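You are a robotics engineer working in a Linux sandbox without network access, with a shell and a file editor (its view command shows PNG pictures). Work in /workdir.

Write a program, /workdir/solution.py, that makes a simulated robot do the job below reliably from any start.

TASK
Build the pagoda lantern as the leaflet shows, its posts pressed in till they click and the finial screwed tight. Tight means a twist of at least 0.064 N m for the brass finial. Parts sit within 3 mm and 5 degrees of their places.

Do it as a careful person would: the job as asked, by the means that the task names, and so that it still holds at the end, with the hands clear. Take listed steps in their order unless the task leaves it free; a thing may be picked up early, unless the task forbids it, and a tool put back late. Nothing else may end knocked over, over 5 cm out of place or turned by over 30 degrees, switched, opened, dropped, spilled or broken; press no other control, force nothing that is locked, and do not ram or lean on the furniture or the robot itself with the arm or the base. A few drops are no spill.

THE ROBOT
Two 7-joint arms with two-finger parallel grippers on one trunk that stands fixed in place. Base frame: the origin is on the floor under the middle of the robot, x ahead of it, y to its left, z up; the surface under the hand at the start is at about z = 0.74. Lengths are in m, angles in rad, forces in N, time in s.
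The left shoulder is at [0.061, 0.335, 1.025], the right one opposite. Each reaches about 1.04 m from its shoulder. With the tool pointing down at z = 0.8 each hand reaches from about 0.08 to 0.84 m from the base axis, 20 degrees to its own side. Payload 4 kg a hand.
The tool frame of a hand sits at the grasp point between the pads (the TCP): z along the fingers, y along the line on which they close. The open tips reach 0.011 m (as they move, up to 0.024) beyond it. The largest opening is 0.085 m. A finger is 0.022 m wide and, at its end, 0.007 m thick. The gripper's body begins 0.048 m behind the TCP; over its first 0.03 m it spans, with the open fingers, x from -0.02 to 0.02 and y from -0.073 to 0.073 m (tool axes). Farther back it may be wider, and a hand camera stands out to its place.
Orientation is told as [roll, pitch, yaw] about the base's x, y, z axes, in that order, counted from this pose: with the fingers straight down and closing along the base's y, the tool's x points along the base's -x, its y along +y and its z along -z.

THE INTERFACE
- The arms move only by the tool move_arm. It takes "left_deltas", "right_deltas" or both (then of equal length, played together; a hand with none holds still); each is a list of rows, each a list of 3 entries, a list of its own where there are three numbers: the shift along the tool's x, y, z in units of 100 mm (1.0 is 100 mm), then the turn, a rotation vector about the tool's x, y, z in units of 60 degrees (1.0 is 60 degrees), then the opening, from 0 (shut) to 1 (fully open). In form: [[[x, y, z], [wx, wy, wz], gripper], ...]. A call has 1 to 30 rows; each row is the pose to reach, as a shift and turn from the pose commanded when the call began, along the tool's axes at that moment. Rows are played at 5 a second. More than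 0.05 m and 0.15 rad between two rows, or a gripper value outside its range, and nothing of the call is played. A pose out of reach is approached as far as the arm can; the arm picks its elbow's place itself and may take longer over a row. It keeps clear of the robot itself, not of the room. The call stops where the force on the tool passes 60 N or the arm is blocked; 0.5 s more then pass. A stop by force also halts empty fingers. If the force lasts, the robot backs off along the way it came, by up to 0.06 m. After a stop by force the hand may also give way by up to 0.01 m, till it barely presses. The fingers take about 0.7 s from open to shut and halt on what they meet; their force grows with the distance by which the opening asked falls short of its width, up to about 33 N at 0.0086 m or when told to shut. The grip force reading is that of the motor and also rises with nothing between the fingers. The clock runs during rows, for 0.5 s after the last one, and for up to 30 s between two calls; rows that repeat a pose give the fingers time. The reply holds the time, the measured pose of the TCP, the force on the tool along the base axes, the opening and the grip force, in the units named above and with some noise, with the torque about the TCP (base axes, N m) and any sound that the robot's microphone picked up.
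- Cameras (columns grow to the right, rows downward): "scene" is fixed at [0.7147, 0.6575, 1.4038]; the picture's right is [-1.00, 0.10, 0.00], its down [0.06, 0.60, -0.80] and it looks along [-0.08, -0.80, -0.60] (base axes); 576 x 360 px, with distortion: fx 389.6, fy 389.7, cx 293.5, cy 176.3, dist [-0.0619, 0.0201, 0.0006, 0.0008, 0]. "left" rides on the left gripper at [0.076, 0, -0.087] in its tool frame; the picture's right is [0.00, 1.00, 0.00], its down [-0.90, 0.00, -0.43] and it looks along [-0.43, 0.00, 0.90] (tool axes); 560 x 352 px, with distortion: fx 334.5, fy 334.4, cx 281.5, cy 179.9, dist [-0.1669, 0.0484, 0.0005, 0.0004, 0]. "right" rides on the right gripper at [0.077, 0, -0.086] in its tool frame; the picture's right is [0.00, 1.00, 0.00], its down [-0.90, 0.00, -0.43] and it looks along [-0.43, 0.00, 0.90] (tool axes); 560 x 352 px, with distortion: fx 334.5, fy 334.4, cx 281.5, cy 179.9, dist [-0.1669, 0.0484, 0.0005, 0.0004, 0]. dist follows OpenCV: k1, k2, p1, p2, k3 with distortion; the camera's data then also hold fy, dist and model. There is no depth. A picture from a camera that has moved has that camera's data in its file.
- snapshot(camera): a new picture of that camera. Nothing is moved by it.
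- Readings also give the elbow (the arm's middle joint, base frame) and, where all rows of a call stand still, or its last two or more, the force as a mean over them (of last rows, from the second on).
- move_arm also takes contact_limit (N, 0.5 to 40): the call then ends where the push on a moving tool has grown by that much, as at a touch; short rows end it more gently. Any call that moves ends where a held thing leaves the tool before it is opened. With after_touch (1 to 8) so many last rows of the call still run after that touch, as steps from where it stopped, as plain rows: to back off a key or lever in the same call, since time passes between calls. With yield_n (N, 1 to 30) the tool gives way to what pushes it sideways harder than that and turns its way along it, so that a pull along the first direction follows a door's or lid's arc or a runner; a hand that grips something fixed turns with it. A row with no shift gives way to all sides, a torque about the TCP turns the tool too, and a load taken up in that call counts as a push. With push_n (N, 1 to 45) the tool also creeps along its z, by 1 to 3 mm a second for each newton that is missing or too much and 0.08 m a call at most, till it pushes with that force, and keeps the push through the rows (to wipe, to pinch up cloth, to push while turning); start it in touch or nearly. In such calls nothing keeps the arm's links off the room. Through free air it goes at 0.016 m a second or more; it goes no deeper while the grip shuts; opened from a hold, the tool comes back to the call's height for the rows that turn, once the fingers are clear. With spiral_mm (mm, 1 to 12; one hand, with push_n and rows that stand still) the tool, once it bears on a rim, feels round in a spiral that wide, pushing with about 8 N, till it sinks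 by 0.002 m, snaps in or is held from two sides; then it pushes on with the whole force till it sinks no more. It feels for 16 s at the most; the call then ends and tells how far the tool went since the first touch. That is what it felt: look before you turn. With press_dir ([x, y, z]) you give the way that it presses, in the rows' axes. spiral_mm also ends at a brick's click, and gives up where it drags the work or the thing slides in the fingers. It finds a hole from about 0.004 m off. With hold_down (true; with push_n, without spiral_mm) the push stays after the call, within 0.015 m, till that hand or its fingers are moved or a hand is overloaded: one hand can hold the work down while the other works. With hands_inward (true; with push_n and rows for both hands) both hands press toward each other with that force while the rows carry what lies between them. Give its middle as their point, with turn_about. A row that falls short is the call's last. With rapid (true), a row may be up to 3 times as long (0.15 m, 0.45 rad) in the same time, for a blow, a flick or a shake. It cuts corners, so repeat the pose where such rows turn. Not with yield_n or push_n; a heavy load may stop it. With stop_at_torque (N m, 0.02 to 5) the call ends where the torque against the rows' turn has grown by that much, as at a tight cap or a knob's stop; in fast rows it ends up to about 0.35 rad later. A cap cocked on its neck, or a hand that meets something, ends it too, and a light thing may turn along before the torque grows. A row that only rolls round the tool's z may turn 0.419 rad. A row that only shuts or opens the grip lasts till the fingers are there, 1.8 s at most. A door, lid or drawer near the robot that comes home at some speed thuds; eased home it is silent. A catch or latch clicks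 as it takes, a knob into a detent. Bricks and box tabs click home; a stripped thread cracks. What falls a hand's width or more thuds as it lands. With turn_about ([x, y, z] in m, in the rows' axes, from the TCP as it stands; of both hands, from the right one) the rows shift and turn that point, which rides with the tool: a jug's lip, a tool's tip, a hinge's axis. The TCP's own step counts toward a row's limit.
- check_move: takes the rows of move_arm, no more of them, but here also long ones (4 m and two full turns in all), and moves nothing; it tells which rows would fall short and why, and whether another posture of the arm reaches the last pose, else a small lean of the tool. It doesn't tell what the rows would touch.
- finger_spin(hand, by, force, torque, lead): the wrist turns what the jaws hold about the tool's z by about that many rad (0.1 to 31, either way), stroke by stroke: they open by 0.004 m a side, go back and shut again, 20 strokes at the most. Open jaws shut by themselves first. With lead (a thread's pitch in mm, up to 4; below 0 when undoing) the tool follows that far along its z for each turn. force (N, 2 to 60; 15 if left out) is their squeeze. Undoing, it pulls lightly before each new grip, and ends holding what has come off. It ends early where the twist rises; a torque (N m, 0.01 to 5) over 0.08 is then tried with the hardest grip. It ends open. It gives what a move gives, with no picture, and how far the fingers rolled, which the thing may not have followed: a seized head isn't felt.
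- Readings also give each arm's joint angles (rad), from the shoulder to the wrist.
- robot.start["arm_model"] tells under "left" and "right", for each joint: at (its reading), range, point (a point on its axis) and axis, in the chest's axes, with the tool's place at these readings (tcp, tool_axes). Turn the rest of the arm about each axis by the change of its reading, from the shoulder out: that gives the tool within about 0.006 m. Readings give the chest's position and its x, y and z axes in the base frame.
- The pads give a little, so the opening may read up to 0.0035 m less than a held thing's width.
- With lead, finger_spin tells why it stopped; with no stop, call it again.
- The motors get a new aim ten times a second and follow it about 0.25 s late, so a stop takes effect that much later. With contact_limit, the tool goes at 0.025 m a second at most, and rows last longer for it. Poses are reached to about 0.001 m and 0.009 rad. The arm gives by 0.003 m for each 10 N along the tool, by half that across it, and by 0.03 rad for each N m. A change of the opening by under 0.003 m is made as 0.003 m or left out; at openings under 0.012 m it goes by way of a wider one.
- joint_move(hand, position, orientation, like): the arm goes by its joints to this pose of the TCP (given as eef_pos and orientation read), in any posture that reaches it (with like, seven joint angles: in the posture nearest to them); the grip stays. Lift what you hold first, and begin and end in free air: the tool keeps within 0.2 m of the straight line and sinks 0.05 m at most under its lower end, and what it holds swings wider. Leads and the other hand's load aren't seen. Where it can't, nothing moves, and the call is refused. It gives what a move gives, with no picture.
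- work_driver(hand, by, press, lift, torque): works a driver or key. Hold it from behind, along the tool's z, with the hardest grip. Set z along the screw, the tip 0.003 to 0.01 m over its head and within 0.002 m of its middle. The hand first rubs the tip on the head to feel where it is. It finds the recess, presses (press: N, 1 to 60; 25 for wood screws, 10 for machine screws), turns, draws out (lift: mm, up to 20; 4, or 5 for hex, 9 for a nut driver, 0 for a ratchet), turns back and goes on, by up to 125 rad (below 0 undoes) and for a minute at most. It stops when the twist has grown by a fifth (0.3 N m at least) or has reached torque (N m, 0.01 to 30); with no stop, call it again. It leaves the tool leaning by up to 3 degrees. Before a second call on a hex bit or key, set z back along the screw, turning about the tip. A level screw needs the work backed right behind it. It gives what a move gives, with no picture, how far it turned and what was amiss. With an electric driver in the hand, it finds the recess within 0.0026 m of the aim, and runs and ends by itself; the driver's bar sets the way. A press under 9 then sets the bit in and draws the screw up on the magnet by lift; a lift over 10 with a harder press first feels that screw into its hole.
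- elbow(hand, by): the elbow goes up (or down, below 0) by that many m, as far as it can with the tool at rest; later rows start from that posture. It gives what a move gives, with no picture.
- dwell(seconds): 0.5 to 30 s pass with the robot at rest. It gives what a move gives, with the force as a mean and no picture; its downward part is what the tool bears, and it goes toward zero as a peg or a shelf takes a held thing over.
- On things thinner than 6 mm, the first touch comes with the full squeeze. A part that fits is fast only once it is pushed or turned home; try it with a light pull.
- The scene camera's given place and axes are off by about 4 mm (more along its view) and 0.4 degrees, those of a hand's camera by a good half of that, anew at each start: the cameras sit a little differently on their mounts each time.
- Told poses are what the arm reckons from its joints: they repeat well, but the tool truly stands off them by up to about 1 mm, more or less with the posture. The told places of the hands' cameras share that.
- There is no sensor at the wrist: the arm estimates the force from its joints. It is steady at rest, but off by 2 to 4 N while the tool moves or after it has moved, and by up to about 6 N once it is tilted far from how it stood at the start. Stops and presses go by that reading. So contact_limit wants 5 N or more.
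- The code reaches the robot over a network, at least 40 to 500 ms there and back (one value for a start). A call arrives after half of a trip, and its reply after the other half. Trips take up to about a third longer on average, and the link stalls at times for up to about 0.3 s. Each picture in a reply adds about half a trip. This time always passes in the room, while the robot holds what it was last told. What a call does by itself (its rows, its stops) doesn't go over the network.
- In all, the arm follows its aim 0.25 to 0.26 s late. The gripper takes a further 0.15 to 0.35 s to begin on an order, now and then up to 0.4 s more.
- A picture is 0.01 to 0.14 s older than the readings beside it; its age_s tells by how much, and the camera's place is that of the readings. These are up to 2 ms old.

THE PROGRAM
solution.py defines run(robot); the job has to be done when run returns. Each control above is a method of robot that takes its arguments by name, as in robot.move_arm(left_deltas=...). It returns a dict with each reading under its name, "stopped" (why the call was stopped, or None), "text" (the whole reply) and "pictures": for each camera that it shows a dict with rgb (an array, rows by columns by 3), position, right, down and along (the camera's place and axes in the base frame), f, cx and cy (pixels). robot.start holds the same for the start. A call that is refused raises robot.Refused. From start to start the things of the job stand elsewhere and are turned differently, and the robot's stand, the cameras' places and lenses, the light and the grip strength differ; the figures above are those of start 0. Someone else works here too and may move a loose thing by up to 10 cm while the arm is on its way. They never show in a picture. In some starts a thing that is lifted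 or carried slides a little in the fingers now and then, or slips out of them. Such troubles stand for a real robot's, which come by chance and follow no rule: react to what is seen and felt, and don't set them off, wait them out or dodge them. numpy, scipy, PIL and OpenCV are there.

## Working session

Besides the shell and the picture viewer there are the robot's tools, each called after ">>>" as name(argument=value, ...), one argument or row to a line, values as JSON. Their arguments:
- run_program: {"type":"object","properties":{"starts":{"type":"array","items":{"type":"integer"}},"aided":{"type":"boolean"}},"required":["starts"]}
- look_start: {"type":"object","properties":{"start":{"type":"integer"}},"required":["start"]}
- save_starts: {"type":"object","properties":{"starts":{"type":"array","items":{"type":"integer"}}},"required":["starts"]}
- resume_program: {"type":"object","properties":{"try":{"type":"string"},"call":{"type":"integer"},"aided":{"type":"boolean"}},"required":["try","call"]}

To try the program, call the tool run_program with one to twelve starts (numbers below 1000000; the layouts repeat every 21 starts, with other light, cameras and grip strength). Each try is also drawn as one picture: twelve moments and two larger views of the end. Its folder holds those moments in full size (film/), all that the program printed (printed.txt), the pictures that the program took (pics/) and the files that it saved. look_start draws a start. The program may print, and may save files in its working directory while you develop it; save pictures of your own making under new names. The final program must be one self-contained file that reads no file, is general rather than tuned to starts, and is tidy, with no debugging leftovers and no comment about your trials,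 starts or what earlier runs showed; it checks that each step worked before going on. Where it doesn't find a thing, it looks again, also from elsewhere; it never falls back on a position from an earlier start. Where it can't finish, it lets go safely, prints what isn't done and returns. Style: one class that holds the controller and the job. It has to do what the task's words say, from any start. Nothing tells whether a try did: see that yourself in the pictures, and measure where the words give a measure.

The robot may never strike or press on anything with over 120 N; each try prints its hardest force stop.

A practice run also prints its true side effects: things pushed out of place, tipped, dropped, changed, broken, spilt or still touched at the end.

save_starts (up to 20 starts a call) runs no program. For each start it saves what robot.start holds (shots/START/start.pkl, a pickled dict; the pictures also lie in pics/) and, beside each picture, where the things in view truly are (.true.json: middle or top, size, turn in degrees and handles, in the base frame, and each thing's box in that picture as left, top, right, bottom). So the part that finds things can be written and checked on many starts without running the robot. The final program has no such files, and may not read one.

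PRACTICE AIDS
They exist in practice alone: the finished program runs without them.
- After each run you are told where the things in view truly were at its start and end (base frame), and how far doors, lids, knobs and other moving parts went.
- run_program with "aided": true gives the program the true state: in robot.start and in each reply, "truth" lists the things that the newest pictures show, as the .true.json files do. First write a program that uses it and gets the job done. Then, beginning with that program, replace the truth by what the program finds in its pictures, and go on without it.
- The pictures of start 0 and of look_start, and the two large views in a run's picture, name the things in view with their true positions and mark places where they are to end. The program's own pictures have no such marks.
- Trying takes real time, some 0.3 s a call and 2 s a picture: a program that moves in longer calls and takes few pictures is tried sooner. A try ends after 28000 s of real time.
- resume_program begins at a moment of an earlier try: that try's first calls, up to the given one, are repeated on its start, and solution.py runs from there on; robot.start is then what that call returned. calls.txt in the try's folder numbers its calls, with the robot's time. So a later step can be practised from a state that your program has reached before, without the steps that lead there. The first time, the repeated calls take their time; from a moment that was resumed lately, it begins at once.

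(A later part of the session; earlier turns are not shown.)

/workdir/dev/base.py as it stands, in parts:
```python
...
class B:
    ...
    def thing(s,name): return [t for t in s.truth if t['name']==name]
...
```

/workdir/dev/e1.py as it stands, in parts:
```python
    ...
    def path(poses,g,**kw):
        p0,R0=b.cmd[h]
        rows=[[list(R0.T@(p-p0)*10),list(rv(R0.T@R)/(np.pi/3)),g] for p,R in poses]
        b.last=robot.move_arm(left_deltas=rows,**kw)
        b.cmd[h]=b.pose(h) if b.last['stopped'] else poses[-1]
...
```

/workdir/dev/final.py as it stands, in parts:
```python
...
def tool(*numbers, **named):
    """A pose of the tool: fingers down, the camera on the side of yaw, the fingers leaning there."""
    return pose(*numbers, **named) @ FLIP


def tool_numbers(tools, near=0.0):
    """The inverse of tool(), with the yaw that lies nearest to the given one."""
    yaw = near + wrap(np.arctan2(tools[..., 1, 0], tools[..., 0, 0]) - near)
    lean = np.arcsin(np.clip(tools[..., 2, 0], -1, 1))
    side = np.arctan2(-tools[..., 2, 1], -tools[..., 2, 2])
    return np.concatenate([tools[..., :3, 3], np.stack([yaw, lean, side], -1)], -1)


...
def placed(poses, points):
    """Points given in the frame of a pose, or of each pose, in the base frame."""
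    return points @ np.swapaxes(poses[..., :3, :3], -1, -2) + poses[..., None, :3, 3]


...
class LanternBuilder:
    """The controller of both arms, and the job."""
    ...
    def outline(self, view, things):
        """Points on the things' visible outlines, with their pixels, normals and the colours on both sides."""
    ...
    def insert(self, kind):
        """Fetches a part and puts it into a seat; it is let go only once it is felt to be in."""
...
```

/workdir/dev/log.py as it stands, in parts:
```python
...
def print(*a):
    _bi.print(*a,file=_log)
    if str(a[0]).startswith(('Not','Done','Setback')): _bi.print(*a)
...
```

```bash
cd /workdir; cat runs/019_start6/log.txt | cut -c1-190 | grep -v "^ *[0-9.]* *fit v[0-9] " | head -230; ls runs/019_start6 | head -20
```

```text
  58.2   fit v12 plinth q 0.94 d [-3.8  3.2  0. ] err [0.2 0.2 0.5] tilt 0
  80.0   fit v16 plinth q 0.95 d [ 0.5 -1.5  0. ] err [ 0.8 -1.3  0.5] tilt 0
  80.0 calibrate left [1.4 0.1 1.6] [-6.2 -6.9 -0.2] right [ 0.3 -0.2 -3.6] [-3.   1.2  0.3]
  80.0 map_table cpu 24
  80.0 bring_plinth_into_reach [0.632 0.127 0.74 ] -0.05 cpu 25
 115.7   fit v17 finial q 0.66 d [ 0.   0.5 -0. ] err [-0.4  0.6 -0.7] tilt 85
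 121.0   fit v18 finial q 0.80 d [-0.9 -0.7  0. ] err [-0.5  1.2 -0.4] tilt 85
 121.0 take finial left True cost 9.8 [0.518, 0.194, 0.769, -1.008, -0.47, -0.0] op 0.0267 cpu 27
 129.7 descend short -0.9 off [ 0.1 -0.2]
 129.7 lower finial short -0.9 [0.75, 0.4, 0.766, -1.191, 1.002, 0.011]
 133.0 put_aside finial -> True [0.754 0.386 0.74 ] up 1.00
 144.0   fit v19 post block q 0.90 d [-0.2  1.4  0. ] err [-0.3  0.8 -0. ] tilt 0
 144.0   fit v19 post q 0.87 d [ 0.1 -0.  -0. ] err [0.4 0.8 0.5] tilt 0
 149.8   fit v20 post q 0.71 d [-0.2 -1.  -0. ] err [1.3 0.6 0. ] tilt 0
 149.8 take post left True cost 0.1 [0.571, -0.096, 0.862, -0.23, 0.2, -0.0] op 0.0159 cpu 31
 153.2   fit v21 plinth q 0.92 d [-0.   0.9 -0. ] err [0.5 0.6 0.5] tilt 0
 157.2 descend short 11.3 off [-0.  -0.3]
 164.6 call move_arm ['the left tool went since the first touch: [0.0012, -0.0016, -0.0015]', 'heard: snap', 'stopped in row 3 (left hand): it sank and bears again, or is held from two sides
 164.6 push 12 F [0.6, -1.8, -0.2]
 164.6 lower post short -0.9 [0.578, 0.08, 0.864, -0.042, 0.201, -0.002]
 171.1   fit v22 post block q 0.95 d [-0.2  0.2  0. ] err [ 0.5  0.  -0. ] tilt 0
 171.1   fit v22 post q 0.83 d [ 0.2 -0.1 -0. ] err [0.6 0.7 0.5] tilt 0
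 176.7   fit v23 post q 0.73 d [ 0.4 -1.  -0. ] err [ 0.8  1.1 -0.1] tilt 0
 176.7 take post left True cost 0.1 [0.557, -0.154, 0.862, -0.23, 0.2, -0.0] op 0.0159 cpu 32
 181.2   fit v24 plinth q 0.94 d [-0.1 -0.1  0. ] err [0.4 0.5 0.5] tilt 0
 187.8 descend short 0.5 off [ 0.6 -0.2]
 187.8 lower post short 0.5 [0.582, 0.181, 0.866, -0.048, 0.202, -0.005]
 198.6 push 15 F [-2.1, 0.0, 14.5]
 200.4 call move_arm ['heard: snap']
 200.4 push 25 F [-3.3, 0.8, 25.2]
 201.6 press post height 0.2 True
 207.3   fit v25 post block q 0.96 d [-0.1  0.3  0. ] err [ 0.3  0.3 -0. ] tilt 0
 207.3   fit v25 post q 0.95 d [ 0.1 -0.  -0. ] err [0.5 0.6 0.5] tilt 0
 212.7   fit v26 post q 0.91 d [ 0.3 -1.1 -0. ] err [-0.1  0.3 -0.1] tilt 0
 212.7 take post left True cost 0.2 [0.629, -0.109, 0.862, -0.231, 0.2, -0.0] op 0.0159 cpu 33
 216.0   fit v27 plinth q 0.90 d [0.1 0.5 0. ] err [0.5 0.9 0.5] tilt 0
 220.9 descend short 0.6 off [-0.  -0.7]
 220.9 lower post short 0.6 [0.676, 0.076, 0.864, -0.034, 0.199, -0.002]
 230.6 call move_arm ['heard: snap']
 232.0 press post height -0.6 True
 237.2   fit v28 post block q 0.92 d [0.1 0.3 0. ] err [ 0.5  0.7 -0. ] tilt 0
 237.2   fit v28 post q 0.99 d [-0.1  0.  -0. ] err [-0.2  0.7  0.5] tilt 0
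 242.7   fit v29 post q 0.77 d [ 0.2 -1.1  0. ] err [0.1 0.1 0.1] tilt 0
 242.7 take post left True cost 0.3 [0.614, -0.166, 0.862, -0.227, 0.3, -0.0] op 0.0159 cpu 34
 247.4   fit v30 plinth q 0.85 d [-0.  -0.2 -0. ] err [0.5 0.7 0.5] tilt 0
 254.4 descend short 0.7 off [ 0.4 -1. ]
 254.4 lower post short 0.7 [0.681, 0.176, 0.865, -0.039, 0.295, -0.004]
 265.3 push 15 F [-0.6, 0.2, 14.6]
 267.1 call move_arm ['heard: snap']
 267.1 push 25 F [-6.7, 0.9, 25.4]
 268.4 press post height 0.1 True
 273.0   fit v31 votive q 0.94 d [-1.2  0.5  0. ] err [-0.3  1.3  0. ] tilt 0
 278.3   fit v32 votive q 0.82 d [ 0.4 -1.1 -0. ] err [0.4 0.2 0.8] tilt 0
 278.3 take votive left True cost 0.4 [0.778, 0.294, 0.802, -0.32, 0.1, 0.0] op 0.0396 cpu 35
 282.2   fit v33 votive q 0.93 d [-0.5  0.1 -0.8] err [-0.3  0.4  0.3] tilt 0
 282.2   fit v33 plinth q 0.76 d [-0.2  0.5  0. ] err [0.3 1.2 0.5] tilt 0
 286.4 descend short -0.2 off [ 0.3 -0.5]
 286.4 lower votive short -0.2 [0.632, 0.128, 0.825, -0.023, 0.1, 0.002]
 289.4   fit v34 plinth q 0.74 d [ 0.2 -0.   0. ] err [0.5 1.1 0.5] tilt 0
 289.4   fit v34 votive q 0.98 d [ 0.   0.9 -0. ] err [-0.4  1.  -0. ] tilt 0
 295.5   fit v35 pane block q 0.79 d [-1. -0.  0.] err [-0.2  0.6  0. ] tilt 0
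 295.5   fit v35 pane q 0.96 d [0.3 0.1 0. ] err [-0.5  0.7  0. ] tilt 0
 301.1   fit v36 pane q 0.70 d [ 2.2  0.2 -0. ] err [1.2 2.2 0.4] tilt 0
 301.1 take pane left True cost 1.5 [0.588, 0.353, 0.836, 0.021, 0.1, -0.0] op 0.0033 cpu 37
 305.5   fit v37 plinth q 0.81 d [ 0.2 -0.3 -0. ] err [0.7 0.8 0.5] tilt 0
 312.0 descend short 100.1 off [-0.1 -0.5]
 320.8 call move_arm ['the left tool went since the first touch: [-0.0003, -0.0008, -0.0585]']
 320.8 push 6 F [-1.9, -0.5, -0.4]
 324.1 descend short 0.1 off [-0.  -0.5]
 324.1 lower pane short 0.1 [0.682, 0.128, 0.854, -1.598, 0.091, 0.0]
 327.3   fit v38 plinth q 0.80 d [0.  0.2 0. ] err [0.7 1.  0.5] tilt 0
 327.3   fit v38 pane q 0.99 d [-0.1  0.3 -0. ] err [ 0.5  0.2 -0. ] tilt 0
 332.1   fit v39 pane block q 0.77 d [0.4 0.2 0. ] err [0.2 0.8 0. ] tilt 0
 332.1   fit v39 pane q 0.88 d [ 0.1 -0.   0. ] err [-0.3  0.7  0. ] tilt 0
 338.0   fit v40 pane q 0.67 d [1.8 0.2 0. ] err [1.4 2.3 0.8] tilt 0
 338.0 take pane left True cost 1.5 [0.589, 0.303, 0.836, 0.021, 0.1, -0.0] op 0.0033 cpu 39
 342.3   fit v41 plinth q 0.79 d [0.1 0.2 0. ] err [0.8 1.2 0.5] tilt 0
 348.6 descend short 102.3 off [ 0.  -1.7]
 361.3 push 6 F [-0.6, -1.3, 0.6]
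 364.2 descend short 0.4 off [-0.2 -1.2]
 364.2 lower pane short 0.4 [0.583, 0.132, 0.853, -1.601, 0.096, 0.0]
 367.3   fit v42 plinth q 0.82 d [-0.4 -0.4 -0. ] err [0.4 0.9 0.5] tilt 0
 367.3   fit v42 pane q 0.99 d [-0.1  0.8  0. ] err [ 0.4  0.7 -0. ] tilt 0
 371.8   fit v43 pane block q 0.84 d [ 0.4 -0.1  0. ] err [0.7 0.7 0. ] tilt 0
 371.8   fit v43 pane q 0.93 d [-0.3  0.1  0. ] err [-0.2  0.8  0. ] tilt 0
 377.4   fit v44 pane q 0.98 d [ 0.3 -0.9  0. ] err [0.2 1.2 1.2] tilt 0
 377.4 take pane left True cost 1.1 [0.587, 0.403, 0.836, 0.019, 0.1, -0.0] op 0.0033 cpu 41
 382.1   fit v45 plinth q 0.78 d [0.2 0.5 0. ] err [0.6 1.4 0.5] tilt 0
 392.4 descend short 1.0 off [ 0.8 -1.2]
 392.4 lower pane short 1.0 [0.629, 0.078, 0.854, -0.044, 0.1, -0.002]
 395.6   fit v46 plinth q 0.75 d [0.  0.2 0. ] err [0.6 1.6 0.5] tilt 0
 395.6   fit v46 pane q 0.98 d [ 0.3  0.1 -0. ] err [-0.3  0.8 -0. ] tilt 0
 399.3   fit v47 pane block q 0.84 d [ 0.  -0.1  0. ] err [0.7 0.6 0. ] tilt 0
 399.3   fit v47 pane q 0.85 d [-0.6 -0.1  0. ] err [-0.4  0.5  0. ] tilt 0
 404.7   fit v48 pane q 0.65 d [ 1.5  0.2 -0. ] err [1.6 2.  0.5] tilt 0
 404.7 take pane left True cost 1.1 [0.59, 0.253, 0.836, 0.021, 0.1, -0.0] op 0.0033 cpu 43
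 407.5   fit v49 plinth q 0.78 d [ 0.2 -0.4 -0. ] err [0.8 1.1 0.5] tilt 0
 414.0 descend short 42.3 off [ 0.4 -0.1]
 421.9 call move_arm ['the left tool went since the first touch: [0.0008, -0.0001, -0.0374]', 'stopped in row 3 (left hand): it sank and bears again, or is held from two sides; the commanded
 421.9 push 6 F [0.1, 0.3, -2.4]
 421.9 lower pane short -0.1 [0.632, 0.178, 0.854, -0.026, 0.094, 0.0]
 424.9   fit v50 plinth q 0.79 d [-0.1  0.1  0. ] err [0.7 0.2 0.5] tilt 0
 424.9   fit v50 pane q 0.99 d [-0.3 -0.  -0. ] err [ 0.4  0.2 -0. ] tilt 0
 436.8   fit v51 plinth q 0.76 d [ 0.3 -1.   0. ] err [ 0.9 -0.8  0.5] tilt 0
 443.1   fit v52 roof q 0.93 d [0.2 0.1 0. ] err [ 0.2 -0.2  0.5] tilt 0
 448.7   fit v53 roof q 0.95 d [-0.6  0.6 -0. ] err [ 0.3 -1.  -0.4] tilt 0
 448.7 take roof right True cost 0.7 [0.77, -0.103, 0.826, 0.072, 0.4, 0.0] op 0.0321 cpu 45
 453.1   fit v54 roof q 0.95 d [ 0.4 -0.1  2. ] err [ 1.3 -1.1  2.4] tilt 0
 457.7 descend short 2.5 off [-0.   0.5]
 457.7 lower roof short 2.5 [0.628, 0.128, 0.946, -0.042, 0.401, -0.002]
 461.0   fit v55 plinth q 0.95 d [0.2 0.1 0. ] err [ 1.1 -0.7  0.5] tilt 0
 461.0   fit v55 roof q 0.95 d [-0.  0. -0.] err [ 0.1 -0.7 -0.5] tilt 0
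 474.7   fit v56 finial q 0.97 d [ 0.9  0.9 -0. ] err [-0.1  0.9 -0. ] tilt 0
 480.2   fit v57 finial q 0.73 d [ 0.6 -0.9 -0. ] err [0.2 0.6 0.8] tilt 0
 480.2 take finial left True cost 0.0 [0.753, 0.387, 0.77, 0.077, 0.2, 0.0] op 0.0261 cpu 47
 484.9   fit v58 finial q 0.77 d [-1.4  0.7 -2. ] err [-0.8  1.4 -1.2] tilt 0
 484.9   fit v58 plinth q 0.91 d [-0.5  0.9  0. ] err [0.6 0.2 0.5] tilt 0
 484.9   fit v58 roof q 0.92 d [-0. -0. -0.] err [-0.4  0.2 -0.5] tilt 0
 488.5 descend short -1.2 off [-0.3 -0.7]
 488.5 lower finial short -1.2 [0.632, 0.128, 0.975, -0.407, 0.204, 0.005]
 493.2   fit v59 plinth q 0.89 d [1.1 0.1 0. ] err [1.7 0.3 0.5] tilt 0
 493.2   fit v59 finial q 0.98 d [-0.4  0.2 -0. ] err [ 0.3  0.6 -0. ] tilt 0
 517.4 call move_arm ['stopped in row 12 (left hand): the torque grew by the amount asked; the commanded pose is now the measured one']
 524.7 call move_arm ['stopped in row 4 (left hand): the torque grew by the amount asked; the commanded pose is now the measured one']
 619.2 call move_arm ['stopped in row 3 (left hand): the torque grew by the amount asked; the commanded pose is now the measured one']
 719.7 call move_arm ['stopped in row 9 (left hand): the torque grew by the amount asked; the commanded pose is now the measured one']
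 729.1 call move_arm ['stopped in row 12 (left hand): the torque grew by the amount asked; the commanded pose is now the measured one']
 738.2 call finger_spin ['fingers rolled: 0.698', 'strokes: 1']
 747.5 call move_arm ['stopped in row 14 (left hand): the torque grew by the amount asked; the commanded pose is now the measured one']
 762.7 call finger_spin ['fingers rolled: 0.035', 'strokes: 2', 'stopped: the twist at the wrist rose to the torque asked for']
 775.0 call finger_spin ['fingers rolled: 0.035', 'strokes: 2', 'stopped: the twist at the wrist rose to the torque asked for']
Done: the lantern is built.
calls.txt
film
film.png
log.txt
map016.png
pics
printed.txt
q.txt
solution.py
state016.pk
v001.pkl
v002.pkl
v003.pkl
v004.pkl
v005.pkl
v006.pkl
v007.pkl
v008.pkl
v009.pkl
v010.pkl
```

```bash
cd /workdir; cut -c1-190 runs/019_start0/log.txt | grep -E "post|finial|finger_spin|torque" | head -120; python3 -c "
import cv2,glob,numpy as np
ims=[cv2.imread(f) for f in sorted(glob.glob('runs/019_*/map*.png'))]
print([i.shape for i in ims]); cv2.imwrite('view/maps.png',np.vstack(ims))"
```

```text
  82.5   fit v8 post block q 0.88 d [ 1.9 -1.3  0. ] err [ 0.9 -0.3  0. ] tilt 0
  82.5   fit v8 finial q 0.31 d [-3.9 -3.9 -0. ] err [-3.9  3.2 -0.7] tilt 85
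  82.5   fit v8 finial q 0.91 d [ 3.8 -0.4 -0. ] err [ 0.3 -0.1 -0.7] tilt 85
 120.7   fit v17 finial q 0.87 d [ 0.6  0.3 -0. ] err [ 0.7  0.  -0.7] tilt 85
 127.2   fit v18 finial q 0.81 d [-2.6  1.9 -0. ] err [-0.7  0.9 -0.6] tilt 85
 127.2 take finial right True cost 10.7 [0.646, -0.175, 0.769, -0.483, -0.37, -0.0] op 0.0269 cpu 31
 136.6 lower finial short -2.5 [0.586, -0.193, 0.767, -1.182, 1.103, 0.003]
 139.5 put_aside finial -> True [ 0.592 -0.206  0.74 ] up 1.00
 148.5   fit v19 post block q 0.88 d [-0.4  0.5 -0. ] err [ 0.5  0.2 -0. ] tilt 0
 148.5   fit v19 post q 0.99 d [-0.1 -0.  -0. ] err [0.4 0.8 0.5] tilt 0
 154.0   fit v20 post q 0.82 d [-1.9  0.2  0. ] err [ 1.   0.9 -0.1] tilt 0
 154.0 take post right True cost 0.3 [0.691, -0.323, 0.862, 0.144, 0.3, -0.0] op 0.0160 cpu 35
 172.4 lower post short -1.0 [0.709, 0.04, 0.864, 0.016, 0.295, 0.0]
 179.3   fit v22 post block q 0.89 d [-0.1  0.1  0. ] err [ 0.4  1.2 -0. ] tilt 0
 179.3   fit v22 post q 0.99 d [-0.1  0.1 -0. ] err [0.7 1.3 0.5] tilt 0
 184.6   fit v23 post q 0.93 d [-2.3 -0.1  0. ] err [ 0.3  0.5 -0.7] tilt 0
 184.6 take post right True cost 0.1 [0.684, -0.263, 0.862, 0.137, 0.2, -0.0] op 0.0160 cpu 36
 201.1 lower post short 5.8 [0.608, 0.04, 0.871, 0.013, 0.209, -0.005]
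 208.1   fit v25 post block q 0.95 d [-0.1 -0.   0. ] err [ 0.3  1.2 -0. ] tilt 0
 208.1   fit v25 post q 0.96 d [-0.2  0.1  0. ] err [0.2 0.7 0.5] tilt 0
 213.4   fit v26 post q 0.61 d [-0.8  0.3 -0. ] err [0.7 1.1 0.6] tilt 0
 213.4 take post right True cost 0.1 [0.625, -0.272, 0.862, 0.144, 0.2, -0.0] op 0.0160 cpu 37
 226.6 lower post short 1.2 [0.612, -0.061, 0.866, 0.039, 0.194, 0.009]
 238.7 press post height -0.0 True
 244.1   fit v28 post block q 0.97 d [-0.5 -0.1  0. ] err [ 0.8  1.1 -0. ] tilt 0
 244.1   fit v28 post q 0.91 d [-0.   0.1 -0. ] err [0.5 1.2 0.5] tilt 0
 249.3   fit v29 post q 0.82 d [-0.7  0.5  0. ] err [1.2 0.6 0.3] tilt 0
 249.3 take post right True cost 0.1 [0.633, -0.331, 0.862, 0.145, 0.2, -0.0] op 0.0160 cpu 38
 261.7 lower post short 1.0 [0.711, -0.058, 0.865, 0.013, 0.197, -0.005]
 275.9 press post height -0.1 True
 530.4   fit v56 finial q 0.98 d [ 0.1 -1.2  0. ] err [0.1 0.8 0. ] tilt 0
 535.7   fit v57 finial q 0.76 d [-0.3 -0.9  0. ] err [-0.4  1.1 -0.2] tilt 0
 535.7 take finial left True cost 0.1 [0.591, -0.206, 0.77, -0.828, 0.3, -0.0] op 0.0264 cpu 50
 539.8   fit v58 finial q 0.89 d [-0.2  0.2 -0.3] err [-1.2  0.2 -0.6] tilt 0
 544.4 lower finial short 0.4 [0.665, -0.002, 0.975, -0.639, 0.305, 0.004]
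 560.8   fit v59 finial q 0.97 d [-0.2 -0.3 -0. ] err [ 0.5  0.8 -0. ] tilt 0
 570.7 call move_arm ['stopped in row 5 (right hand): the torque grew by the amount asked; the commanded pose is now the measured one']
 576.9 call move_arm ['stopped in row 3 (right hand): the torque grew by the amount asked; the commanded pose is now the measured one']
 610.1 call move_arm ['stopped in row 4 (right hand): the torque grew by the amount asked; the commanded pose is now the measured one']
 619.4 call move_arm ['stopped in row 16 (right hand): the torque grew by the amount asked; the commanded pose is now the measured on']
 639.9 call move_arm ['stopped in row 5 (right hand): the torque grew by the amount asked; the commanded pose is now the measured one']
 659.4 call move_arm ['stopped in row 4 (right hand): the torque grew by the amount asked; the commanded pose is now the measured one']
 714.2 call move_arm ['stopped in row 3 (right hand): the torque grew by the amount asked; the commanded pose is now the measured one']
 733.5 call move_arm ['stopped in row 5 (right hand): the torque grew by the amount asked; the commanded pose is now the measured one']
 755.2 call move_arm ['stopped in row 13 (right hand): the torque grew by the amount asked; the commanded pose is now the measured on']
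 763.2 call move_arm ['stopped in row 3 (right hand): the torque grew by the amount asked; the commanded pose is now the measured one']
 769.1 call move_arm ['stopped in row 3 (right hand): the torque grew by the amount asked; the commanded pose is now the measured one']
 810.9 call move_arm ['stopped in row 3 (right hand): the torque grew by the amount asked; the commanded pose is now the measured one']
 818.5 call move_arm ['stopped in row 10 (right hand): the torque grew by the amount asked; the commanded pose is now the measured on']
 825.6 call move_arm ['stopped in row 4 (right hand): the torque grew by the amount asked; the commanded pose is now the measured one']
 835.4 call finger_spin ['fingers rolled: 0.698', 'strokes: 1']
 843.0 call move_arm ['stopped in row 6 (right hand): the torque grew by the amount asked; the commanded pose is now the measured one']
 852.2 call finger_spin ['fingers rolled: 0.698', 'strokes: 1']
 859.1 call move_arm ['stopped in row 3 (right hand): the torque grew by the amount asked; the commanded pose is now the measured one']
 876.2 call finger_spin ['fingers rolled: 0.436', 'strokes: 2', 'stopped: the twist at the wrist rose to the torque asked for']
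 888.1 call finger_spin ['fingers rolled: 0.035', 'strokes: 2', 'stopped: the twist at the wrist rose to the torque asked for']
[(400, 700, 3), (400, 700, 3)]
```

View /workdir/view/maps.png

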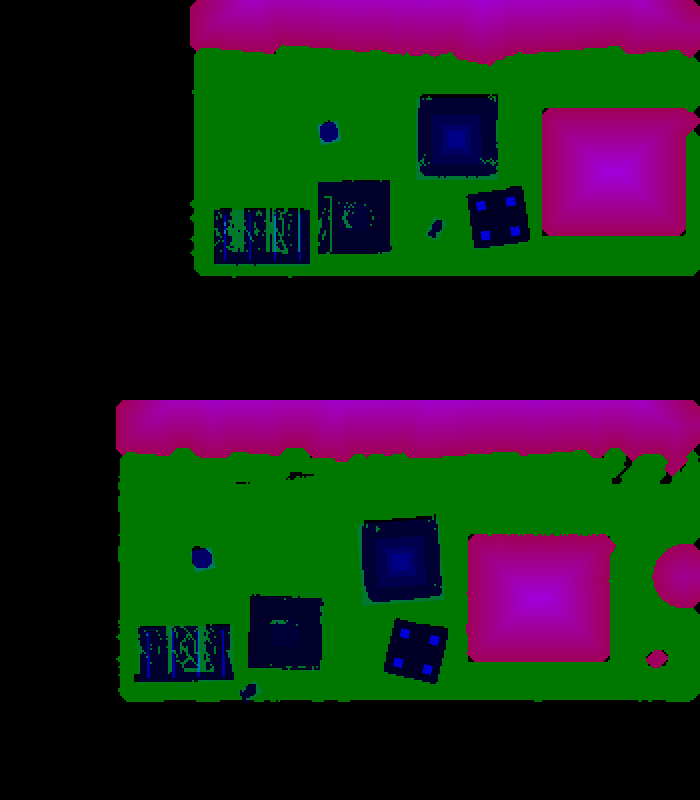

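```bash
cd /workdir; awk '$2>146 && $2<202 {print $1,$2,"|",$10,$11,$12,$13,$14,$15,"|",$16,"|",$17,$18,$19}' runs/019_start0/q.txt; echo;  awk '$2>143 && $2<190 {print $1,$2,"|",$10,$11,$12,$13,$14,$15,"|",$16,"|",$17,$18,$19}' runs/019_start6/q.txt; cut -c1-190 runs/019_start0/log.txt | awk '$1>146 && $1<202'
```

```text
right 146.8 | 0.6914 -0.3236 0.9069 0.1426 0.302 0.005 | 0.0445 | 0.4 2.7 0.6
right 148.5 | 0.6914 -0.3237 0.9065 0.1426 0.302 0.003 | 0.0317 | 0.1 2.7 1.1
right 150.1 | 0.6915 -0.3221 0.906 0.1466 0.3 -0.003 | 0.0317 | 1.0 2.1 0.6
right 152.4 | 0.6912 -0.3228 0.8622 0.1466 0.299 -0.003 | 0.0317 | -0.2 1.7 2.0
right 154.0 | 0.6917 -0.323 0.8626 0.1436 0.302 0.005 | 0.016 | 0.4 0.8 1.9
right 158.8 | 0.7092 0.0078 0.8993 0.0246 0.305 -0.002 | 0.016 | -0.8 1.6 0.9
right 160.0 | 0.7104 0.0395 0.8996 0.0156 0.297 0.002 | 0.016 | 0.4 1.2 0.0
right 161.2 | 0.7118 0.0397 0.8914 0.0136 0.297 0.003 | 0.016 | 0.2 1.4 0.9
right 162.2 | 0.7117 0.0398 0.8895 0.0156 0.297 0.003 | 0.016 | -0.6 1.4 0.5
right 163.1 | 0.7108 0.0397 0.8905 0.0136 0.297 0.003 | 0.016 | -0.1 0.4 0.0
right 164.1 | 0.7107 0.0397 0.89 0.0156 0.297 0.003 | 0.016 | -0.1 0.4 -0.1
right 166.0 | 0.7112 0.0395 0.8754 0.0156 0.295 0.003 | 0.016 | -0.5 1.9 1.8
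right 172.4 | 0.7091 0.0402 0.8642 0.0156 0.295 0.0 | 0.016 | 0.1 0.1 1.1
right 173.9 | 0.7091 0.0402 0.8641 0.0156 0.295 0.0 | 0.032 | 0.4 0.2 0.3
right 175.3 | 0.7088 0.0407 0.9097 0.0156 0.295 0.002 | 0.032 | 0.2 1.3 0.4
right 179.3 | 0.6842 -0.2638 0.907 0.1446 0.204 0.0 | 0.032 | -0.1 0.9 -0.5
right 180.6 | 0.6845 -0.2634 0.9067 0.1366 0.196 0.002 | 0.032 | 1.1 0.4 0.1
right 183.0 | 0.6834 -0.2627 0.862 0.1376 0.197 0.002 | 0.032 | -0.5 0.9 0.2
right 184.6 | 0.6839 -0.2629 0.8617 0.1376 0.197 0.002 | 0.016 | -0.5 0.6 -0.4
right 188.8 | 0.6117 0.0389 0.898 0.0086 0.194 -0.002 | 0.016 | -0.1 1.0 -1.3
right 190.0 | 0.6119 0.0392 0.8904 0.0086 0.194 -0.002 | 0.016 | 1.8 0.5 1.0
right 191.5 | 0.6122 0.0402 0.8834 0.0106 0.194 -0.002 | 0.016 | 0.1 1.3 0.1
right 201.1 | 0.6082 0.0403 0.8708 0.0126 0.209 -0.005 | 0.016 | -0.5 0.1 0.5

left 144.0 | 0.5701 -0.0969 0.9051 -0.2316 0.199 0.002 | 0.0324 | 0.1 -0.7 -1.8
left 145.6 | 0.5711 -0.0956 0.9052 -0.2316 0.197 0.002 | 0.0324 | -0.6 -0.3 -0.8
left 148.0 | 0.5703 -0.0963 0.8618 -0.2316 0.197 0.002 | 0.0324 | -0.7 -0.3 -1.7
left 149.8 | 0.5708 -0.0961 0.8623 -0.2316 0.208 0.002 | 0.0159 | -0.7 1.7 -0.9
left 153.2 | 0.5768 0.0801 0.8984 -0.0436 0.203 0.003 | 0.0159 | -0.2 -1.2 -1.2
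left 154.4 | 0.5773 0.0809 0.8898 -0.0416 0.201 -0.005 | 0.0159 | -0.5 0.2 -0.5
left 155.4 | 0.5764 0.082 0.8902 -0.0416 0.201 -0.005 | 0.0159 | -0.7 -0.5 -1.0
left 157.2 | 0.5766 0.0815 0.8761 -0.0436 0.201 -0.005 | 0.0159 | -0.1 -1.1 -0.8
left 164.6 | 0.5778 0.0797 0.8639 -0.0416 0.201 -0.002 | 0.0159 | 0.6 -1.8 -0.2
left 166.2 | 0.5778 0.0797 0.8639 -0.0416 0.201 -0.002 | 0.0321 | 0.7 -1.6 -1.0
left 167.6 | 0.578 0.0792 0.9091 -0.0416 0.203 -0.003 | 0.0321 | -0.9 0.3 -1.8
left 171.1 | 0.5569 -0.1533 0.9065 -0.2306 0.197 0.005 | 0.0321 | -0.7 0.0 0.1
left 172.5 | 0.5568 -0.1531 0.9063 -0.2266 0.198 -0.005 | 0.0321 | -1.0 -0.5 -0.7
left 174.9 | 0.5577 -0.1538 0.8623 -0.2266 0.198 -0.005 | 0.0321 | -1.1 -0.8 -1.9
left 176.7 | 0.5576 -0.1541 0.8625 -0.2286 0.197 0.003 | 0.0159 | -0.6 0.9 -1.2
left 181.2 | 0.5835 0.1809 0.8991 -0.0556 0.201 -0.002 | 0.0159 | 0.8 0.5 -0.2
left 182.5 | 0.5824 0.1809 0.8906 -0.0476 0.201 -0.002 | 0.0159 | -0.2 0.4 -0.7
left 183.5 | 0.5824 0.1809 0.891 -0.0476 0.201 -0.002 | 0.0159 | -0.2 0.3 -0.8
left 184.5 | 0.5823 0.1799 0.8898 -0.0476 0.201 -0.002 | 0.0159 | -0.3 0.4 0.1
left 185.5 | 0.5816 0.1811 0.8901 -0.0476 0.201 -0.002 | 0.0159 | -1.4 0.3 -0.8
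left 187.8 | 0.5824 0.1811 0.8658 -0.0476 0.202 -0.005 | 0.0159 | -0.6 -0.8 -1.1
left 189.5 | 0.5817 0.1814 0.8655 -0.0486 0.195 0.002 | 0.0321 | 0.7 0.1 -2.3
 148.5   fit v19 post block q 0.88 d [-0.4  0.5 -0. ] err [ 0.5  0.2 -0. ] tilt 0
 148.5   fit v19 post q 0.99 d [-0.1 -0.  -0. ] err [0.4 0.8 0.5] tilt 0
 154.0   fit v20 post q 0.82 d [-1.9  0.2  0. ] err [ 1.   0.9 -0.1] tilt 0
 154.0 take post right True cost 0.3 [0.691, -0.323, 0.862, 0.144, 0.3, -0.0] op 0.0160 cpu 35
 160.0   fit v21 plinth q 0.85 d [ 0.1 -0.2  0. ] err [0.9 0.8 0.5] tilt 0
 166.0 descend short 10.2 off [-0.2 -0.1]
 172.4 call move_arm ['the right tool went since the first touch: [-0.0023, 0.0006, -0.0114]', 'heard: snap', 'stopped in row 3 (right hand): it sank and bears again, or is held from two sid
 172.4 push 12 F [0.1, 0.1, 1.1]
 172.4 lower post short -1.0 [0.709, 0.04, 0.864, 0.016, 0.295, 0.0]
 179.3   fit v22 post block q 0.89 d [-0.1  0.1  0. ] err [ 0.4  1.2 -0. ] tilt 0
 179.3   fit v22 post q 0.99 d [-0.1  0.1 -0. ] err [0.7 1.3 0.5] tilt 0
 184.6   fit v23 post q 0.93 d [-2.3 -0.1  0. ] err [ 0.3  0.5 -0.7] tilt 0
 184.6 take post right True cost 0.1 [0.684, -0.263, 0.862, 0.137, 0.2, -0.0] op 0.0160 cpu 36
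 188.8   fit v24 plinth q 0.93 d [-0.7 -0.1  0. ] err [0.2 0.6 0.5] tilt 0
 191.5 descend short 18.4 off [0.3 1.3]
 201.1 call move_arm ['the right tool went since the first touch: [-0.0033, 0.0008, -0.0128]', 'heard: snap', 'stopped in row 3 (right hand): it sank and bears again, or is held from two sid
 201.1 push 12 F [-0.5, 0.1, 0.5]
 201.1 lower post short 5.8 [0.608, 0.04, 0.871, 0.013, 0.209, -0.005]
```

```bash
cd /workdir; cat > dev/lib2.py <<'E'
import sys,pickle,os,glob
os.environ['OMP_NUM_THREADS']='1'
sys.path.insert(0,'/workdir/dev')
import numpy as np, cv2
np.set_printoptions(suppress=True,linewidth=200,precision=4)
import final as F
from final import *
def load(run,n):
    d=pickle.load(open('/workdir/runs/%s/v%03d.pkl'%(run,n),'rb'))
    v=Record(**d['view']); v.rgb=v.rgb.astype(np.float32)
    b=LanternBuilder.__new__(LanternBuilder)
    b.things=[Record(kind=k,pose=p,holder=h,home=m) for k,p,h,m in d['things']]
    for t in b.things:
        if t.holder is not None: t.holder=b.things[t.holder]
    b.plinth=b.things[0]; b.mount=d['mount']; b.balance=d['balance']; b.reading={'time_s':d['time']}
    b.held=d['held'] and Record(hand=v.hand,thing=b.things[d['held'][0]],grip=d['held'][1])
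    return b,v
def draw(b,v,things,scale=2,col=(0,0,255)):
    im=cv2.resize(v.rgb.astype(np.uint8)[...,::-1],None,fx=scale,fy=scale,interpolation=cv2.INTER_CUBIC).copy()
    m=b.outline(v,things)
    for p in m.pixels: cv2.circle(im,tuple(int(x) for x in ((p+.5)*scale-.5).round()),1,col,-1)
    return im
E
cat > /tmp/a.py <<'E'
import sys; sys.path.insert(0,'/workdir/dev')
from lib2 import *
for n in (19,20,21,22,23,24):
    b,v=load('019_start0',n)
    print(n,'tool',tool_numbers(v.tool))
    for x in v.truth:
        if x['name']=='grooved post': print('   ',x['centre'],{k:x[k] for k in x if k in('turn','tilt','turn_deg')})
    if b.held: print('  held',placed(b.held.thing.pose,np.array([[0,0,.0585],[0,0,0]])), tool_numbers(b.held.grip))
print(v.truth[0])
E
python3 /tmp/a.py
```

```text
19 tool [ 0.6929 -0.3238  0.9066  0.1434  0.3052  0.0049]
    [0.627, -0.272, 0.808] {'tilt': 0}
    [0.636, -0.331, 0.808] {'tilt': 0}
    [0.695, -0.323, 0.808] {'tilt': 0}
    [0.686, -0.263, 0.808] {'tilt': 0}
20 tool [ 0.6934 -0.3233  0.8626  0.143   0.3061  0.0052]
    [0.627, -0.272, 0.808] {'tilt': 0}
    [0.636, -0.331, 0.808] {'tilt': 0}
    [0.695, -0.323, 0.809] {'tilt': 0}
    [0.686, -0.263, 0.808] {'tilt': 0}
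  held [[ 0.6979 -0.3223  0.8089]
 [ 0.6983 -0.322   0.7504]] [ 0.      0.0043  0.1122 -1.5708  0.299  -0.    ]
21 tool [0.7122 0.039  0.8994 0.0145 0.2999 0.0034]
    [0.627, -0.272, 0.808] {'tilt': 0}
    [0.635, -0.331, 0.808] {'tilt': 0}
    [0.714, 0.039, 0.846] {'tilt': 0}
    [0.686, -0.264, 0.808] {'tilt': 0}
  held [[0.7146 0.0397 0.8457]
 [0.7146 0.0398 0.7872]] [-0.0005  0.0024  0.1122 -1.5672  0.299   0.    ]
22 tool [ 0.6856 -0.2637  0.9067  0.144   0.2071  0.0007]
    [0.627, -0.272, 0.808] {'tilt': 0}
    [0.635, -0.331, 0.808] {'tilt': 0}
    [0.712, 0.04, 0.811] {'tilt': 0}
    [0.686, -0.264, 0.808] {'tilt': 0}
23 tool [ 0.6851 -0.2629  0.8618  0.1376  0.2011  0.0015]
    [0.627, -0.272, 0.808] {'tilt': 0}
    [0.635, -0.331, 0.808] {'tilt': 0}
    [0.712, 0.04, 0.811] {'tilt': 0}
    [0.686, -0.263, 0.809] {'tilt': 0}
  held [[ 0.6886 -0.2624  0.8083]
 [ 0.6888 -0.2622  0.7498]] [ 0.      0.0033  0.112  -1.5708  0.197  -0.    ]
24 tool [ 0.6131  0.0388  0.898   0.0084  0.1972 -0.0004]
    [0.627, -0.272, 0.808] {'tilt': 0}
    [0.635, -0.331, 0.808] {'tilt': 0}
    [0.712, 0.04, 0.811] {'tilt': 0}
    [0.614, 0.038, 0.837] {'tilt': 0}
  held [[0.614  0.0389 0.8445]
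 [0.6141 0.0389 0.786 ]] [-0.0002  0.001   0.112  -1.574   0.197  -0.    ]
{'name': 'lantern plinth', 'centre': [0.663, -0.011, 0.756], 'size': [0.144, 0.144, 0.033], 'yaw': -179.0, 'tilt': 0, 'foot_top_z': [0.74, 0.773]}
```

```bash
cd /workdir; cat > /tmp/a.py <<'E'
import sys; sys.path.insert(0,'/workdir/dev')
from lib2 import *
for run in ('019_start0','019_start6'):
  Q=[l.split() for l in open('/workdir/runs/%s/q.txt'%run)]
  for n in list(range(1,40)):
    b,v=load(run,n)
    q=[x for x in Q if x[0]==v.hand and abs(float(x[1])-b.reading['time_s'])<0.01]
    if not q: continue
    m=tool(*map(float,q[-1][9:15]))
    d=np.linalg.inv(m)@v.tool
    print(run,n,v.hand,(d[:3,3]*1e3).round(1),(Rotation.from_matrix(d[:3,:3]).as_rotvec()*1e3).round(1), tool_numbers(m).round(2))
E
python3 /tmp/a.py; cat start0/pics/000_right.json
```

```text
019_start0 1 left [-0.7 -1.6 -0.2] [-1.9  3.  -0.6] [ 0.5   0.1   1.08  0.    0.5  -0.  ]
019_start0 2 left [-0.9 -1.4  0.3] [0.9 1.1 0.4] [ 0.66  0.1   1.08 -0.    0.5   0.  ]
019_start0 3 left [-0.8 -0.9  0. ] [-1.   2.3  0.1] [ 0.66  0.32  1.08 -0.    0.5   0.  ]
019_start0 4 left [-0.8 -1.  -0. ] [-0.2  2.8 -0.7] [ 0.5   0.32  1.08  0.    0.5  -0.  ]
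019_start0 5 right [1.7 0.1 0.3] [0.  2.4 1.3] [ 0.5  -0.1   1.08 -0.    0.5   0.  ]
019_start0 6 right [1.6 0.  0.1] [0.3 4.  0.5] [ 0.66 -0.1   1.08 -0.    0.5   0.  ]
019_start0 7 right [1.1 0.1 0.2] [ 1.   3.5 -0. ] [ 0.66 -0.32  1.08 -0.    0.5   0.  ]
019_start0 8 right [1.3 0.2 0.4] [ 0.3  3.6 -0.3] [ 0.5  -0.32  1.08 -0.    0.5   0.  ]
019_start0 9 right [1.6 0.2 0.6] [2.1 2.9 1.3] [ 0.63  0.02  0.91 -0.7   0.25 -0.01]
019_start0 10 right [0.7 0.4 0.6] [ 1.2  1.9 -0.1] [ 0.61 -0.04  0.9   0.49  0.4   0.  ]
019_start0 11 right [ 1.5  0.7 -0.1] [0.4 4.2 0.3] [ 0.66 -0.01  0.91  0.49  0.05  0.  ]
019_start0 12 right [0.6 0.7 0.1] [-0.6  1.   0.2] [ 0.67 -0.05  0.91  1.69  0.25  0.  ]
019_start0 13 left [-0.5 -0.3 -0. ] [ 2.1  1.3 -0.8] [ 0.67  0.03  0.91 -1.72  0.25 -0.  ]
019_start0 14 left [-0.8 -0.9  0.1] [0.  1.9 0.2] [ 0.61  0.02  0.9  -0.52  0.4  -0.  ]
019_start0 15 left [-1.  -0.9  0.2] [-0.3  3.  -0.7] [ 0.66 -0.01  0.92 -0.52  0.05 -0.  ]
019_start0 16 left [ 0.  -1.3  0.4] [-2.   2.7 -0.7] [ 0.63 -0.04  0.91  0.68  0.25 -0.01]
019_start0 17 right [1.2 0.1 0.5] [1.2 3.8 1. ] [ 0.64 -0.18  0.85 -0.47 -0.38 -0.  ]
019_start0 18 right [ 1.1  0.2 -0.1] [1.3 2.8 1.1] [ 0.65 -0.18  0.77 -0.49 -0.36 -0.  ]
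019_start0 19 right [1.4 0.3 0.3] [ 2.2  3.2 -0.8] [ 0.69 -0.32  0.91  0.14  0.3   0.  ]
019_start0 20 right [1.6 0.5 0.5] [0.1 4.1 0.6] [ 0.69 -0.32  0.86  0.14  0.3   0.  ]
019_start0 21 right [1.6 0.6 0.7] [1.  2.9 1. ] [0.71 0.04 0.9  0.02 0.3  0.  ]
019_start0 22 right [1.3 0.1 0.5] [0.6 3.1 0.6] [ 0.68 -0.26  0.91  0.14  0.2  -0.  ]
019_start0 23 right [1.2 0.2 0.2] [-0.5  4.1 -0.1] [ 0.68 -0.26  0.86  0.14  0.2   0.  ]
019_start0 24 right [1.3 0.2 0.3] [1.5 3.2 0.2] [ 0.61  0.04  0.9   0.01  0.19 -0.  ]
019_start0 25 right [1.2 0.3 0.2] [-1.   3.3  0.9] [ 0.62 -0.27  0.91  0.14  0.2  -0.  ]
019_start0 26 right [1.3 0.3 0.2] [0.9 3.8 0.4] [ 0.62 -0.27  0.86  0.15  0.2  -0.  ]
019_start0 27 right [1.5 0.5 0.3] [-0.1  3.7  1.4] [ 0.61 -0.06  0.9   0.05  0.2  -0.  ]
019_start0 28 right [1.4 0.5 0.4] [-0.3  3.6  0.6] [ 0.63 -0.33  0.9   0.14  0.2  -0.  ]
019_start0 29 right [1.3 0.2 0.2] [-0.6  2.9  1.2] [ 0.63 -0.33  0.86  0.15  0.2  -0.  ]
019_start0 30 right [1.  0.2 0.3] [0.6 3.3 0.1] [ 0.71 -0.06  0.9   0.01  0.2  -0.  ]
019_start0 31 left [-1.  -1.1  0.2] [-0.4  2.4  0.6] [ 0.83  0.04  0.84 -0.59  0.39  0.  ]
019_start0 32 left [-0.8 -0.7 -0.3] [0.3 1.8 0.5] [ 0.83  0.04  0.8  -0.56  0.4  -0.  ]
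019_start0 33 left [-1.  -0.7 -0.1] [ 0.8  1.1 -0.4] [ 0.66 -0.    0.86 -0.76  0.41  0.  ]
019_start0 34 left [-0.7 -0.8 -0.1] [0.1 2.1 0.8] [ 0.66 -0.    0.87 -0.77  0.41  0.  ]
019_start0 35 right [1.2 0.2 0.4] [0.4 2.6 0.6] [ 0.62  0.15  0.88  0.01  0.4  -0.  ]
019_start0 36 right [1.1 0.3 0.5] [0.6 3.1 0.9] [ 0.62  0.15  0.84  0.    0.4  -0.  ]
019_start0 37 right [ 0.9  0.7 -0.1] [-0.9  2.3  0.3] [ 0.71 -0.01  0.98  1.53  0.4   0.  ]
019_start0 38 right [0.6 0.7 0.4] [-0.6  0.8  0. ] [ 0.71 -0.01  0.9   1.55  0.4  -0.  ]
019_start0 39 left [-0.6 -1.2  0.3] [-1.   2.   0.3] [0.62 0.25 0.88 0.01 0.1  0.  ]
019_start6 1 right [0.6 0.5 0.6] [-1.6 -0.7 -0.2] [ 0.5  -0.1   1.08  0.    0.5  -0.  ]
019_start6 2 right [0.4 0.7 0.3] [-1.4  0.8 -1. ] [ 0.66 -0.1   1.08  0.    0.5  -0.  ]
019_start6 3 right [0.3 0.3 0.1] [-0.7 -0.9 -0.8] [ 0.66 -0.32  1.08  0.    0.5  -0.  ]
019_start6 4 right [0.4 0.5 0.3] [-0.9 -0.4 -0.9] [ 0.5  -0.32  1.08  0.    0.5  -0.  ]
019_start6 5 left [-0.  -1.8 -0.1] [-2.5  0.8  0.5] [ 0.5   0.1   1.08  0.    0.5  -0.01]
019_start6 6 left [-0.  -1.5 -0.5] [-1.4  1.5 -0.3] [ 0.66  0.1   1.08 -0.    0.5   0.  ]
019_start6 7 left [ 0.  -1.5 -0.4] [-2.2  1.  -1. ] [ 0.66  0.32  1.08 -0.    0.5   0.  ]
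019_start6 8 left [-0.2 -1.1 -0.2] [-3.2 -0.2  0.5] [ 0.5   0.32  1.08  0.    0.5  -0.  ]
019_start6 9 left [-0.3 -1.4 -0.7] [0.2 1.3 0.6] [ 0.64  0.17  0.91 -1.65  0.25 -0.  ]
019_start6 10 left [-0.3 -0.9 -0.8] [-1.4  1.7  0.7] [ 0.58  0.16  0.9  -0.65  0.4   0.  ]
019_start6 11 left [-0.2 -1.5 -0. ] [-1.9  0.2  0.6] [ 0.65  0.12  0.91 -0.35 -0.05  0.  ]
019_start6 12 left [ 0.5 -1.2  0.2] [-1.1  0.4  0.3] [ 0.61  0.09  0.91  0.95  0.25 -0.  ]
019_start6 13 right [0.5 0.3 0.7] [-0.  -0.4 -1. ] [ 0.59  0.15  0.91 -0.42  0.3  -0.  ]
019_start6 14 right [-0.3  0.7  0.3] [-0.4 -0.2 -1.4] [0.58 0.08 0.9  0.68 0.45 0.  ]
019_start6 15 right [ 0.1  1.1 -0.3] [-1.1  1.1 -1.4] [ 0.61  0.11  0.91  0.68  0.15 -0.  ]
019_start6 16 right [-0.2  0.7 -0. ] [-0.5 -1.7 -0.3] [ 0.64  0.08  0.91  1.78  0.3  -0.  ]
019_start6 17 left [-0.3 -1.4  0.1] [-1.   0.7  0.1] [ 0.52  0.19  0.81 -1.01 -0.47 -0.  ]
019_start6 18 left [-0.6 -1.1  0.2] [-1.7  1.   0.5] [ 0.52  0.19  0.77 -1.01 -0.47  0.  ]
019_start6 19 left [-0.4 -1.7 -0.4] [-2.4  0.5  0.1] [ 0.57 -0.1   0.91 -0.23  0.2   0.  ]
019_start6 20 left [-0.2 -1.5 -0. ] [-2.2  0.1  0.6] [ 0.57 -0.1   0.86 -0.23  0.21  0.  ]
019_start6 21 left [ 0.  -1.7 -0.2] [-1.5  0.1  0.7] [ 0.58  0.08  0.9  -0.04  0.2   0.  ]
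019_start6 22 left [-0.2 -1.2 -0.1] [-1.7  1.4 -0.5] [ 0.56 -0.15  0.91 -0.23  0.2   0.  ]
019_start6 23 left [-0.4 -1.5 -0.3] [-0.5  1.1  0.9] [ 0.56 -0.15  0.86 -0.23  0.2   0.  ]
019_start6 24 left [ 0.  -1.2 -0.2] [-1.9  0.8  0.8] [ 0.58  0.18  0.9  -0.06  0.2  -0.  ]
019_start6 25 left [-0.5 -1.6 -0.2] [-1.7  1.6  0.4] [ 0.63 -0.11  0.9  -0.23  0.19  0.  ]
019_start6 26 left [-0.4 -1.5 -0.1] [-1.6  0.9  0.3] [ 0.63 -0.11  0.86 -0.23  0.2   0.  ]
019_start6 27 left [-0.3 -1.3  0. ] [-1.3  0.5  0.5] [ 0.68  0.08  0.9  -0.03  0.2  -0.  ]
019_start6 28 left [-0.3 -1.4 -0.3] [-1.7  1.9 -0.9] [ 0.61 -0.17  0.91 -0.24  0.3   0.  ]
019_start6 29 left [-0.4 -1.6 -0.2] [-1.7  1.8  0.6] [ 0.61 -0.17  0.86 -0.23  0.3   0.  ]
019_start6 30 left [ 0.1 -1.3  0.1] [-1.4 -0.4 -1. ] [ 0.68  0.18  0.9  -0.04  0.3  -0.  ]
019_start6 31 left [-0.5 -1.7 -0.4] [-1.2  1.9 -1. ] [ 0.78  0.29  0.84 -0.3   0.1  -0.  ]
019_start6 32 left [-0.1 -1.3 -0.3] [-0.9  2.1  0.2] [ 0.78  0.29  0.8  -0.32  0.1   0.  ]
019_start6 33 left [-0.7 -1.6  0.1] [-0.9 -0.4  0.6] [ 0.63  0.13  0.86 -0.05  0.1   0.  ]
019_start6 34 left [-0.3 -1.3 -0. ] [-1.7 -0.   0.3] [ 0.63  0.13  0.87 -0.02  0.1   0.  ]
019_start6 35 left [-0.2 -1.3  0. ] [-0.8 -0.2 -0.5] [ 0.59  0.35  0.88  0.03  0.1  -0.  ]
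019_start6 36 left [-0.  -1.4 -0.3] [-1.7  1.3 -0.3] [ 0.59  0.35  0.84  0.02  0.09 -0.  ]
019_start6 37 left [-0.8 -0.6 -0.1] [-0.4  1.4 -0.8] [ 0.68  0.13  0.98 -1.58  0.1  -0.01]
019_start6 38 left [-0.9 -0.8 -0. ] [-0.3  1.6 -0.5] [ 0.68  0.13  0.9  -1.6   0.09 -0.  ]
019_start6 39 left [ 0.1 -1.6  0.1] [-1.9  1.1  0.6] [ 0.59  0.3   0.88  0.03  0.1  -0.01]
{"position": [0.4957, -0.3735, 1.0875], "right": [0.0017, 1.0, -0.0012], "down": [0.9019, -0.0011, 0.432], "along": [0.432, -0.0018, -0.9019], "f": 334.5, "cx": 281.5, "cy": 179.9, "fy": 334.4, "dist": [-0.1669, 0.0484, 0.0005, 0.0004, 0], "model": "radial", "age_s": 0.037}
```

```bash
cd /workdir; head -30 runs/019_start0/calls.txt | cut -c1-200; grep -n "snapshot" -r dev/src_old dev/*.py | head
```

```text
1 7.1 s joint_move
2 16.5 s joint_move
3 20.7 s move_arm
4 20.7 s snapshot
5 23.6 s move_arm
6 23.6 s snapshot
7 26.9 s move_arm
8 27.0 s snapshot
9 29.6 s move_arm
10 29.7 s snapshot
11 32.1 s move_arm
12 36.3 s move_arm
13 36.4 s snapshot
14 39.0 s move_arm
15 39.1 s snapshot
16 42.3 s move_arm
17 42.4 s snapshot
18 45.0 s move_arm
19 45.1 s snapshot
20 52.1 s move_arm
21 52.2 s snapshot
22 55.3 s move_arm
23 55.3 s snapshot
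24 57.4 s move_arm
25 57.5 s snapshot
26 60.7 s move_arm
27 60.8 s snapshot
28 66.9 s move_arm
29 67.8 s move_arm
30 72.4 s move_arm
dev/src_old/d_truth.py:7:        r=self.robot.snapshot(camera=hand); self.shots+=1
dev/base.py:67:        r=s.r.snapshot(camera=h)
dev/final.py:694:        picture = self.robot.snapshot(camera=hand)["pictures"][hand]
dev/log.py:29:    def snapshot(s,**k):
dev/log.py:30:        r=s._r.snapshot(**k); _S.truth=r.get('truth') or []; return r
```

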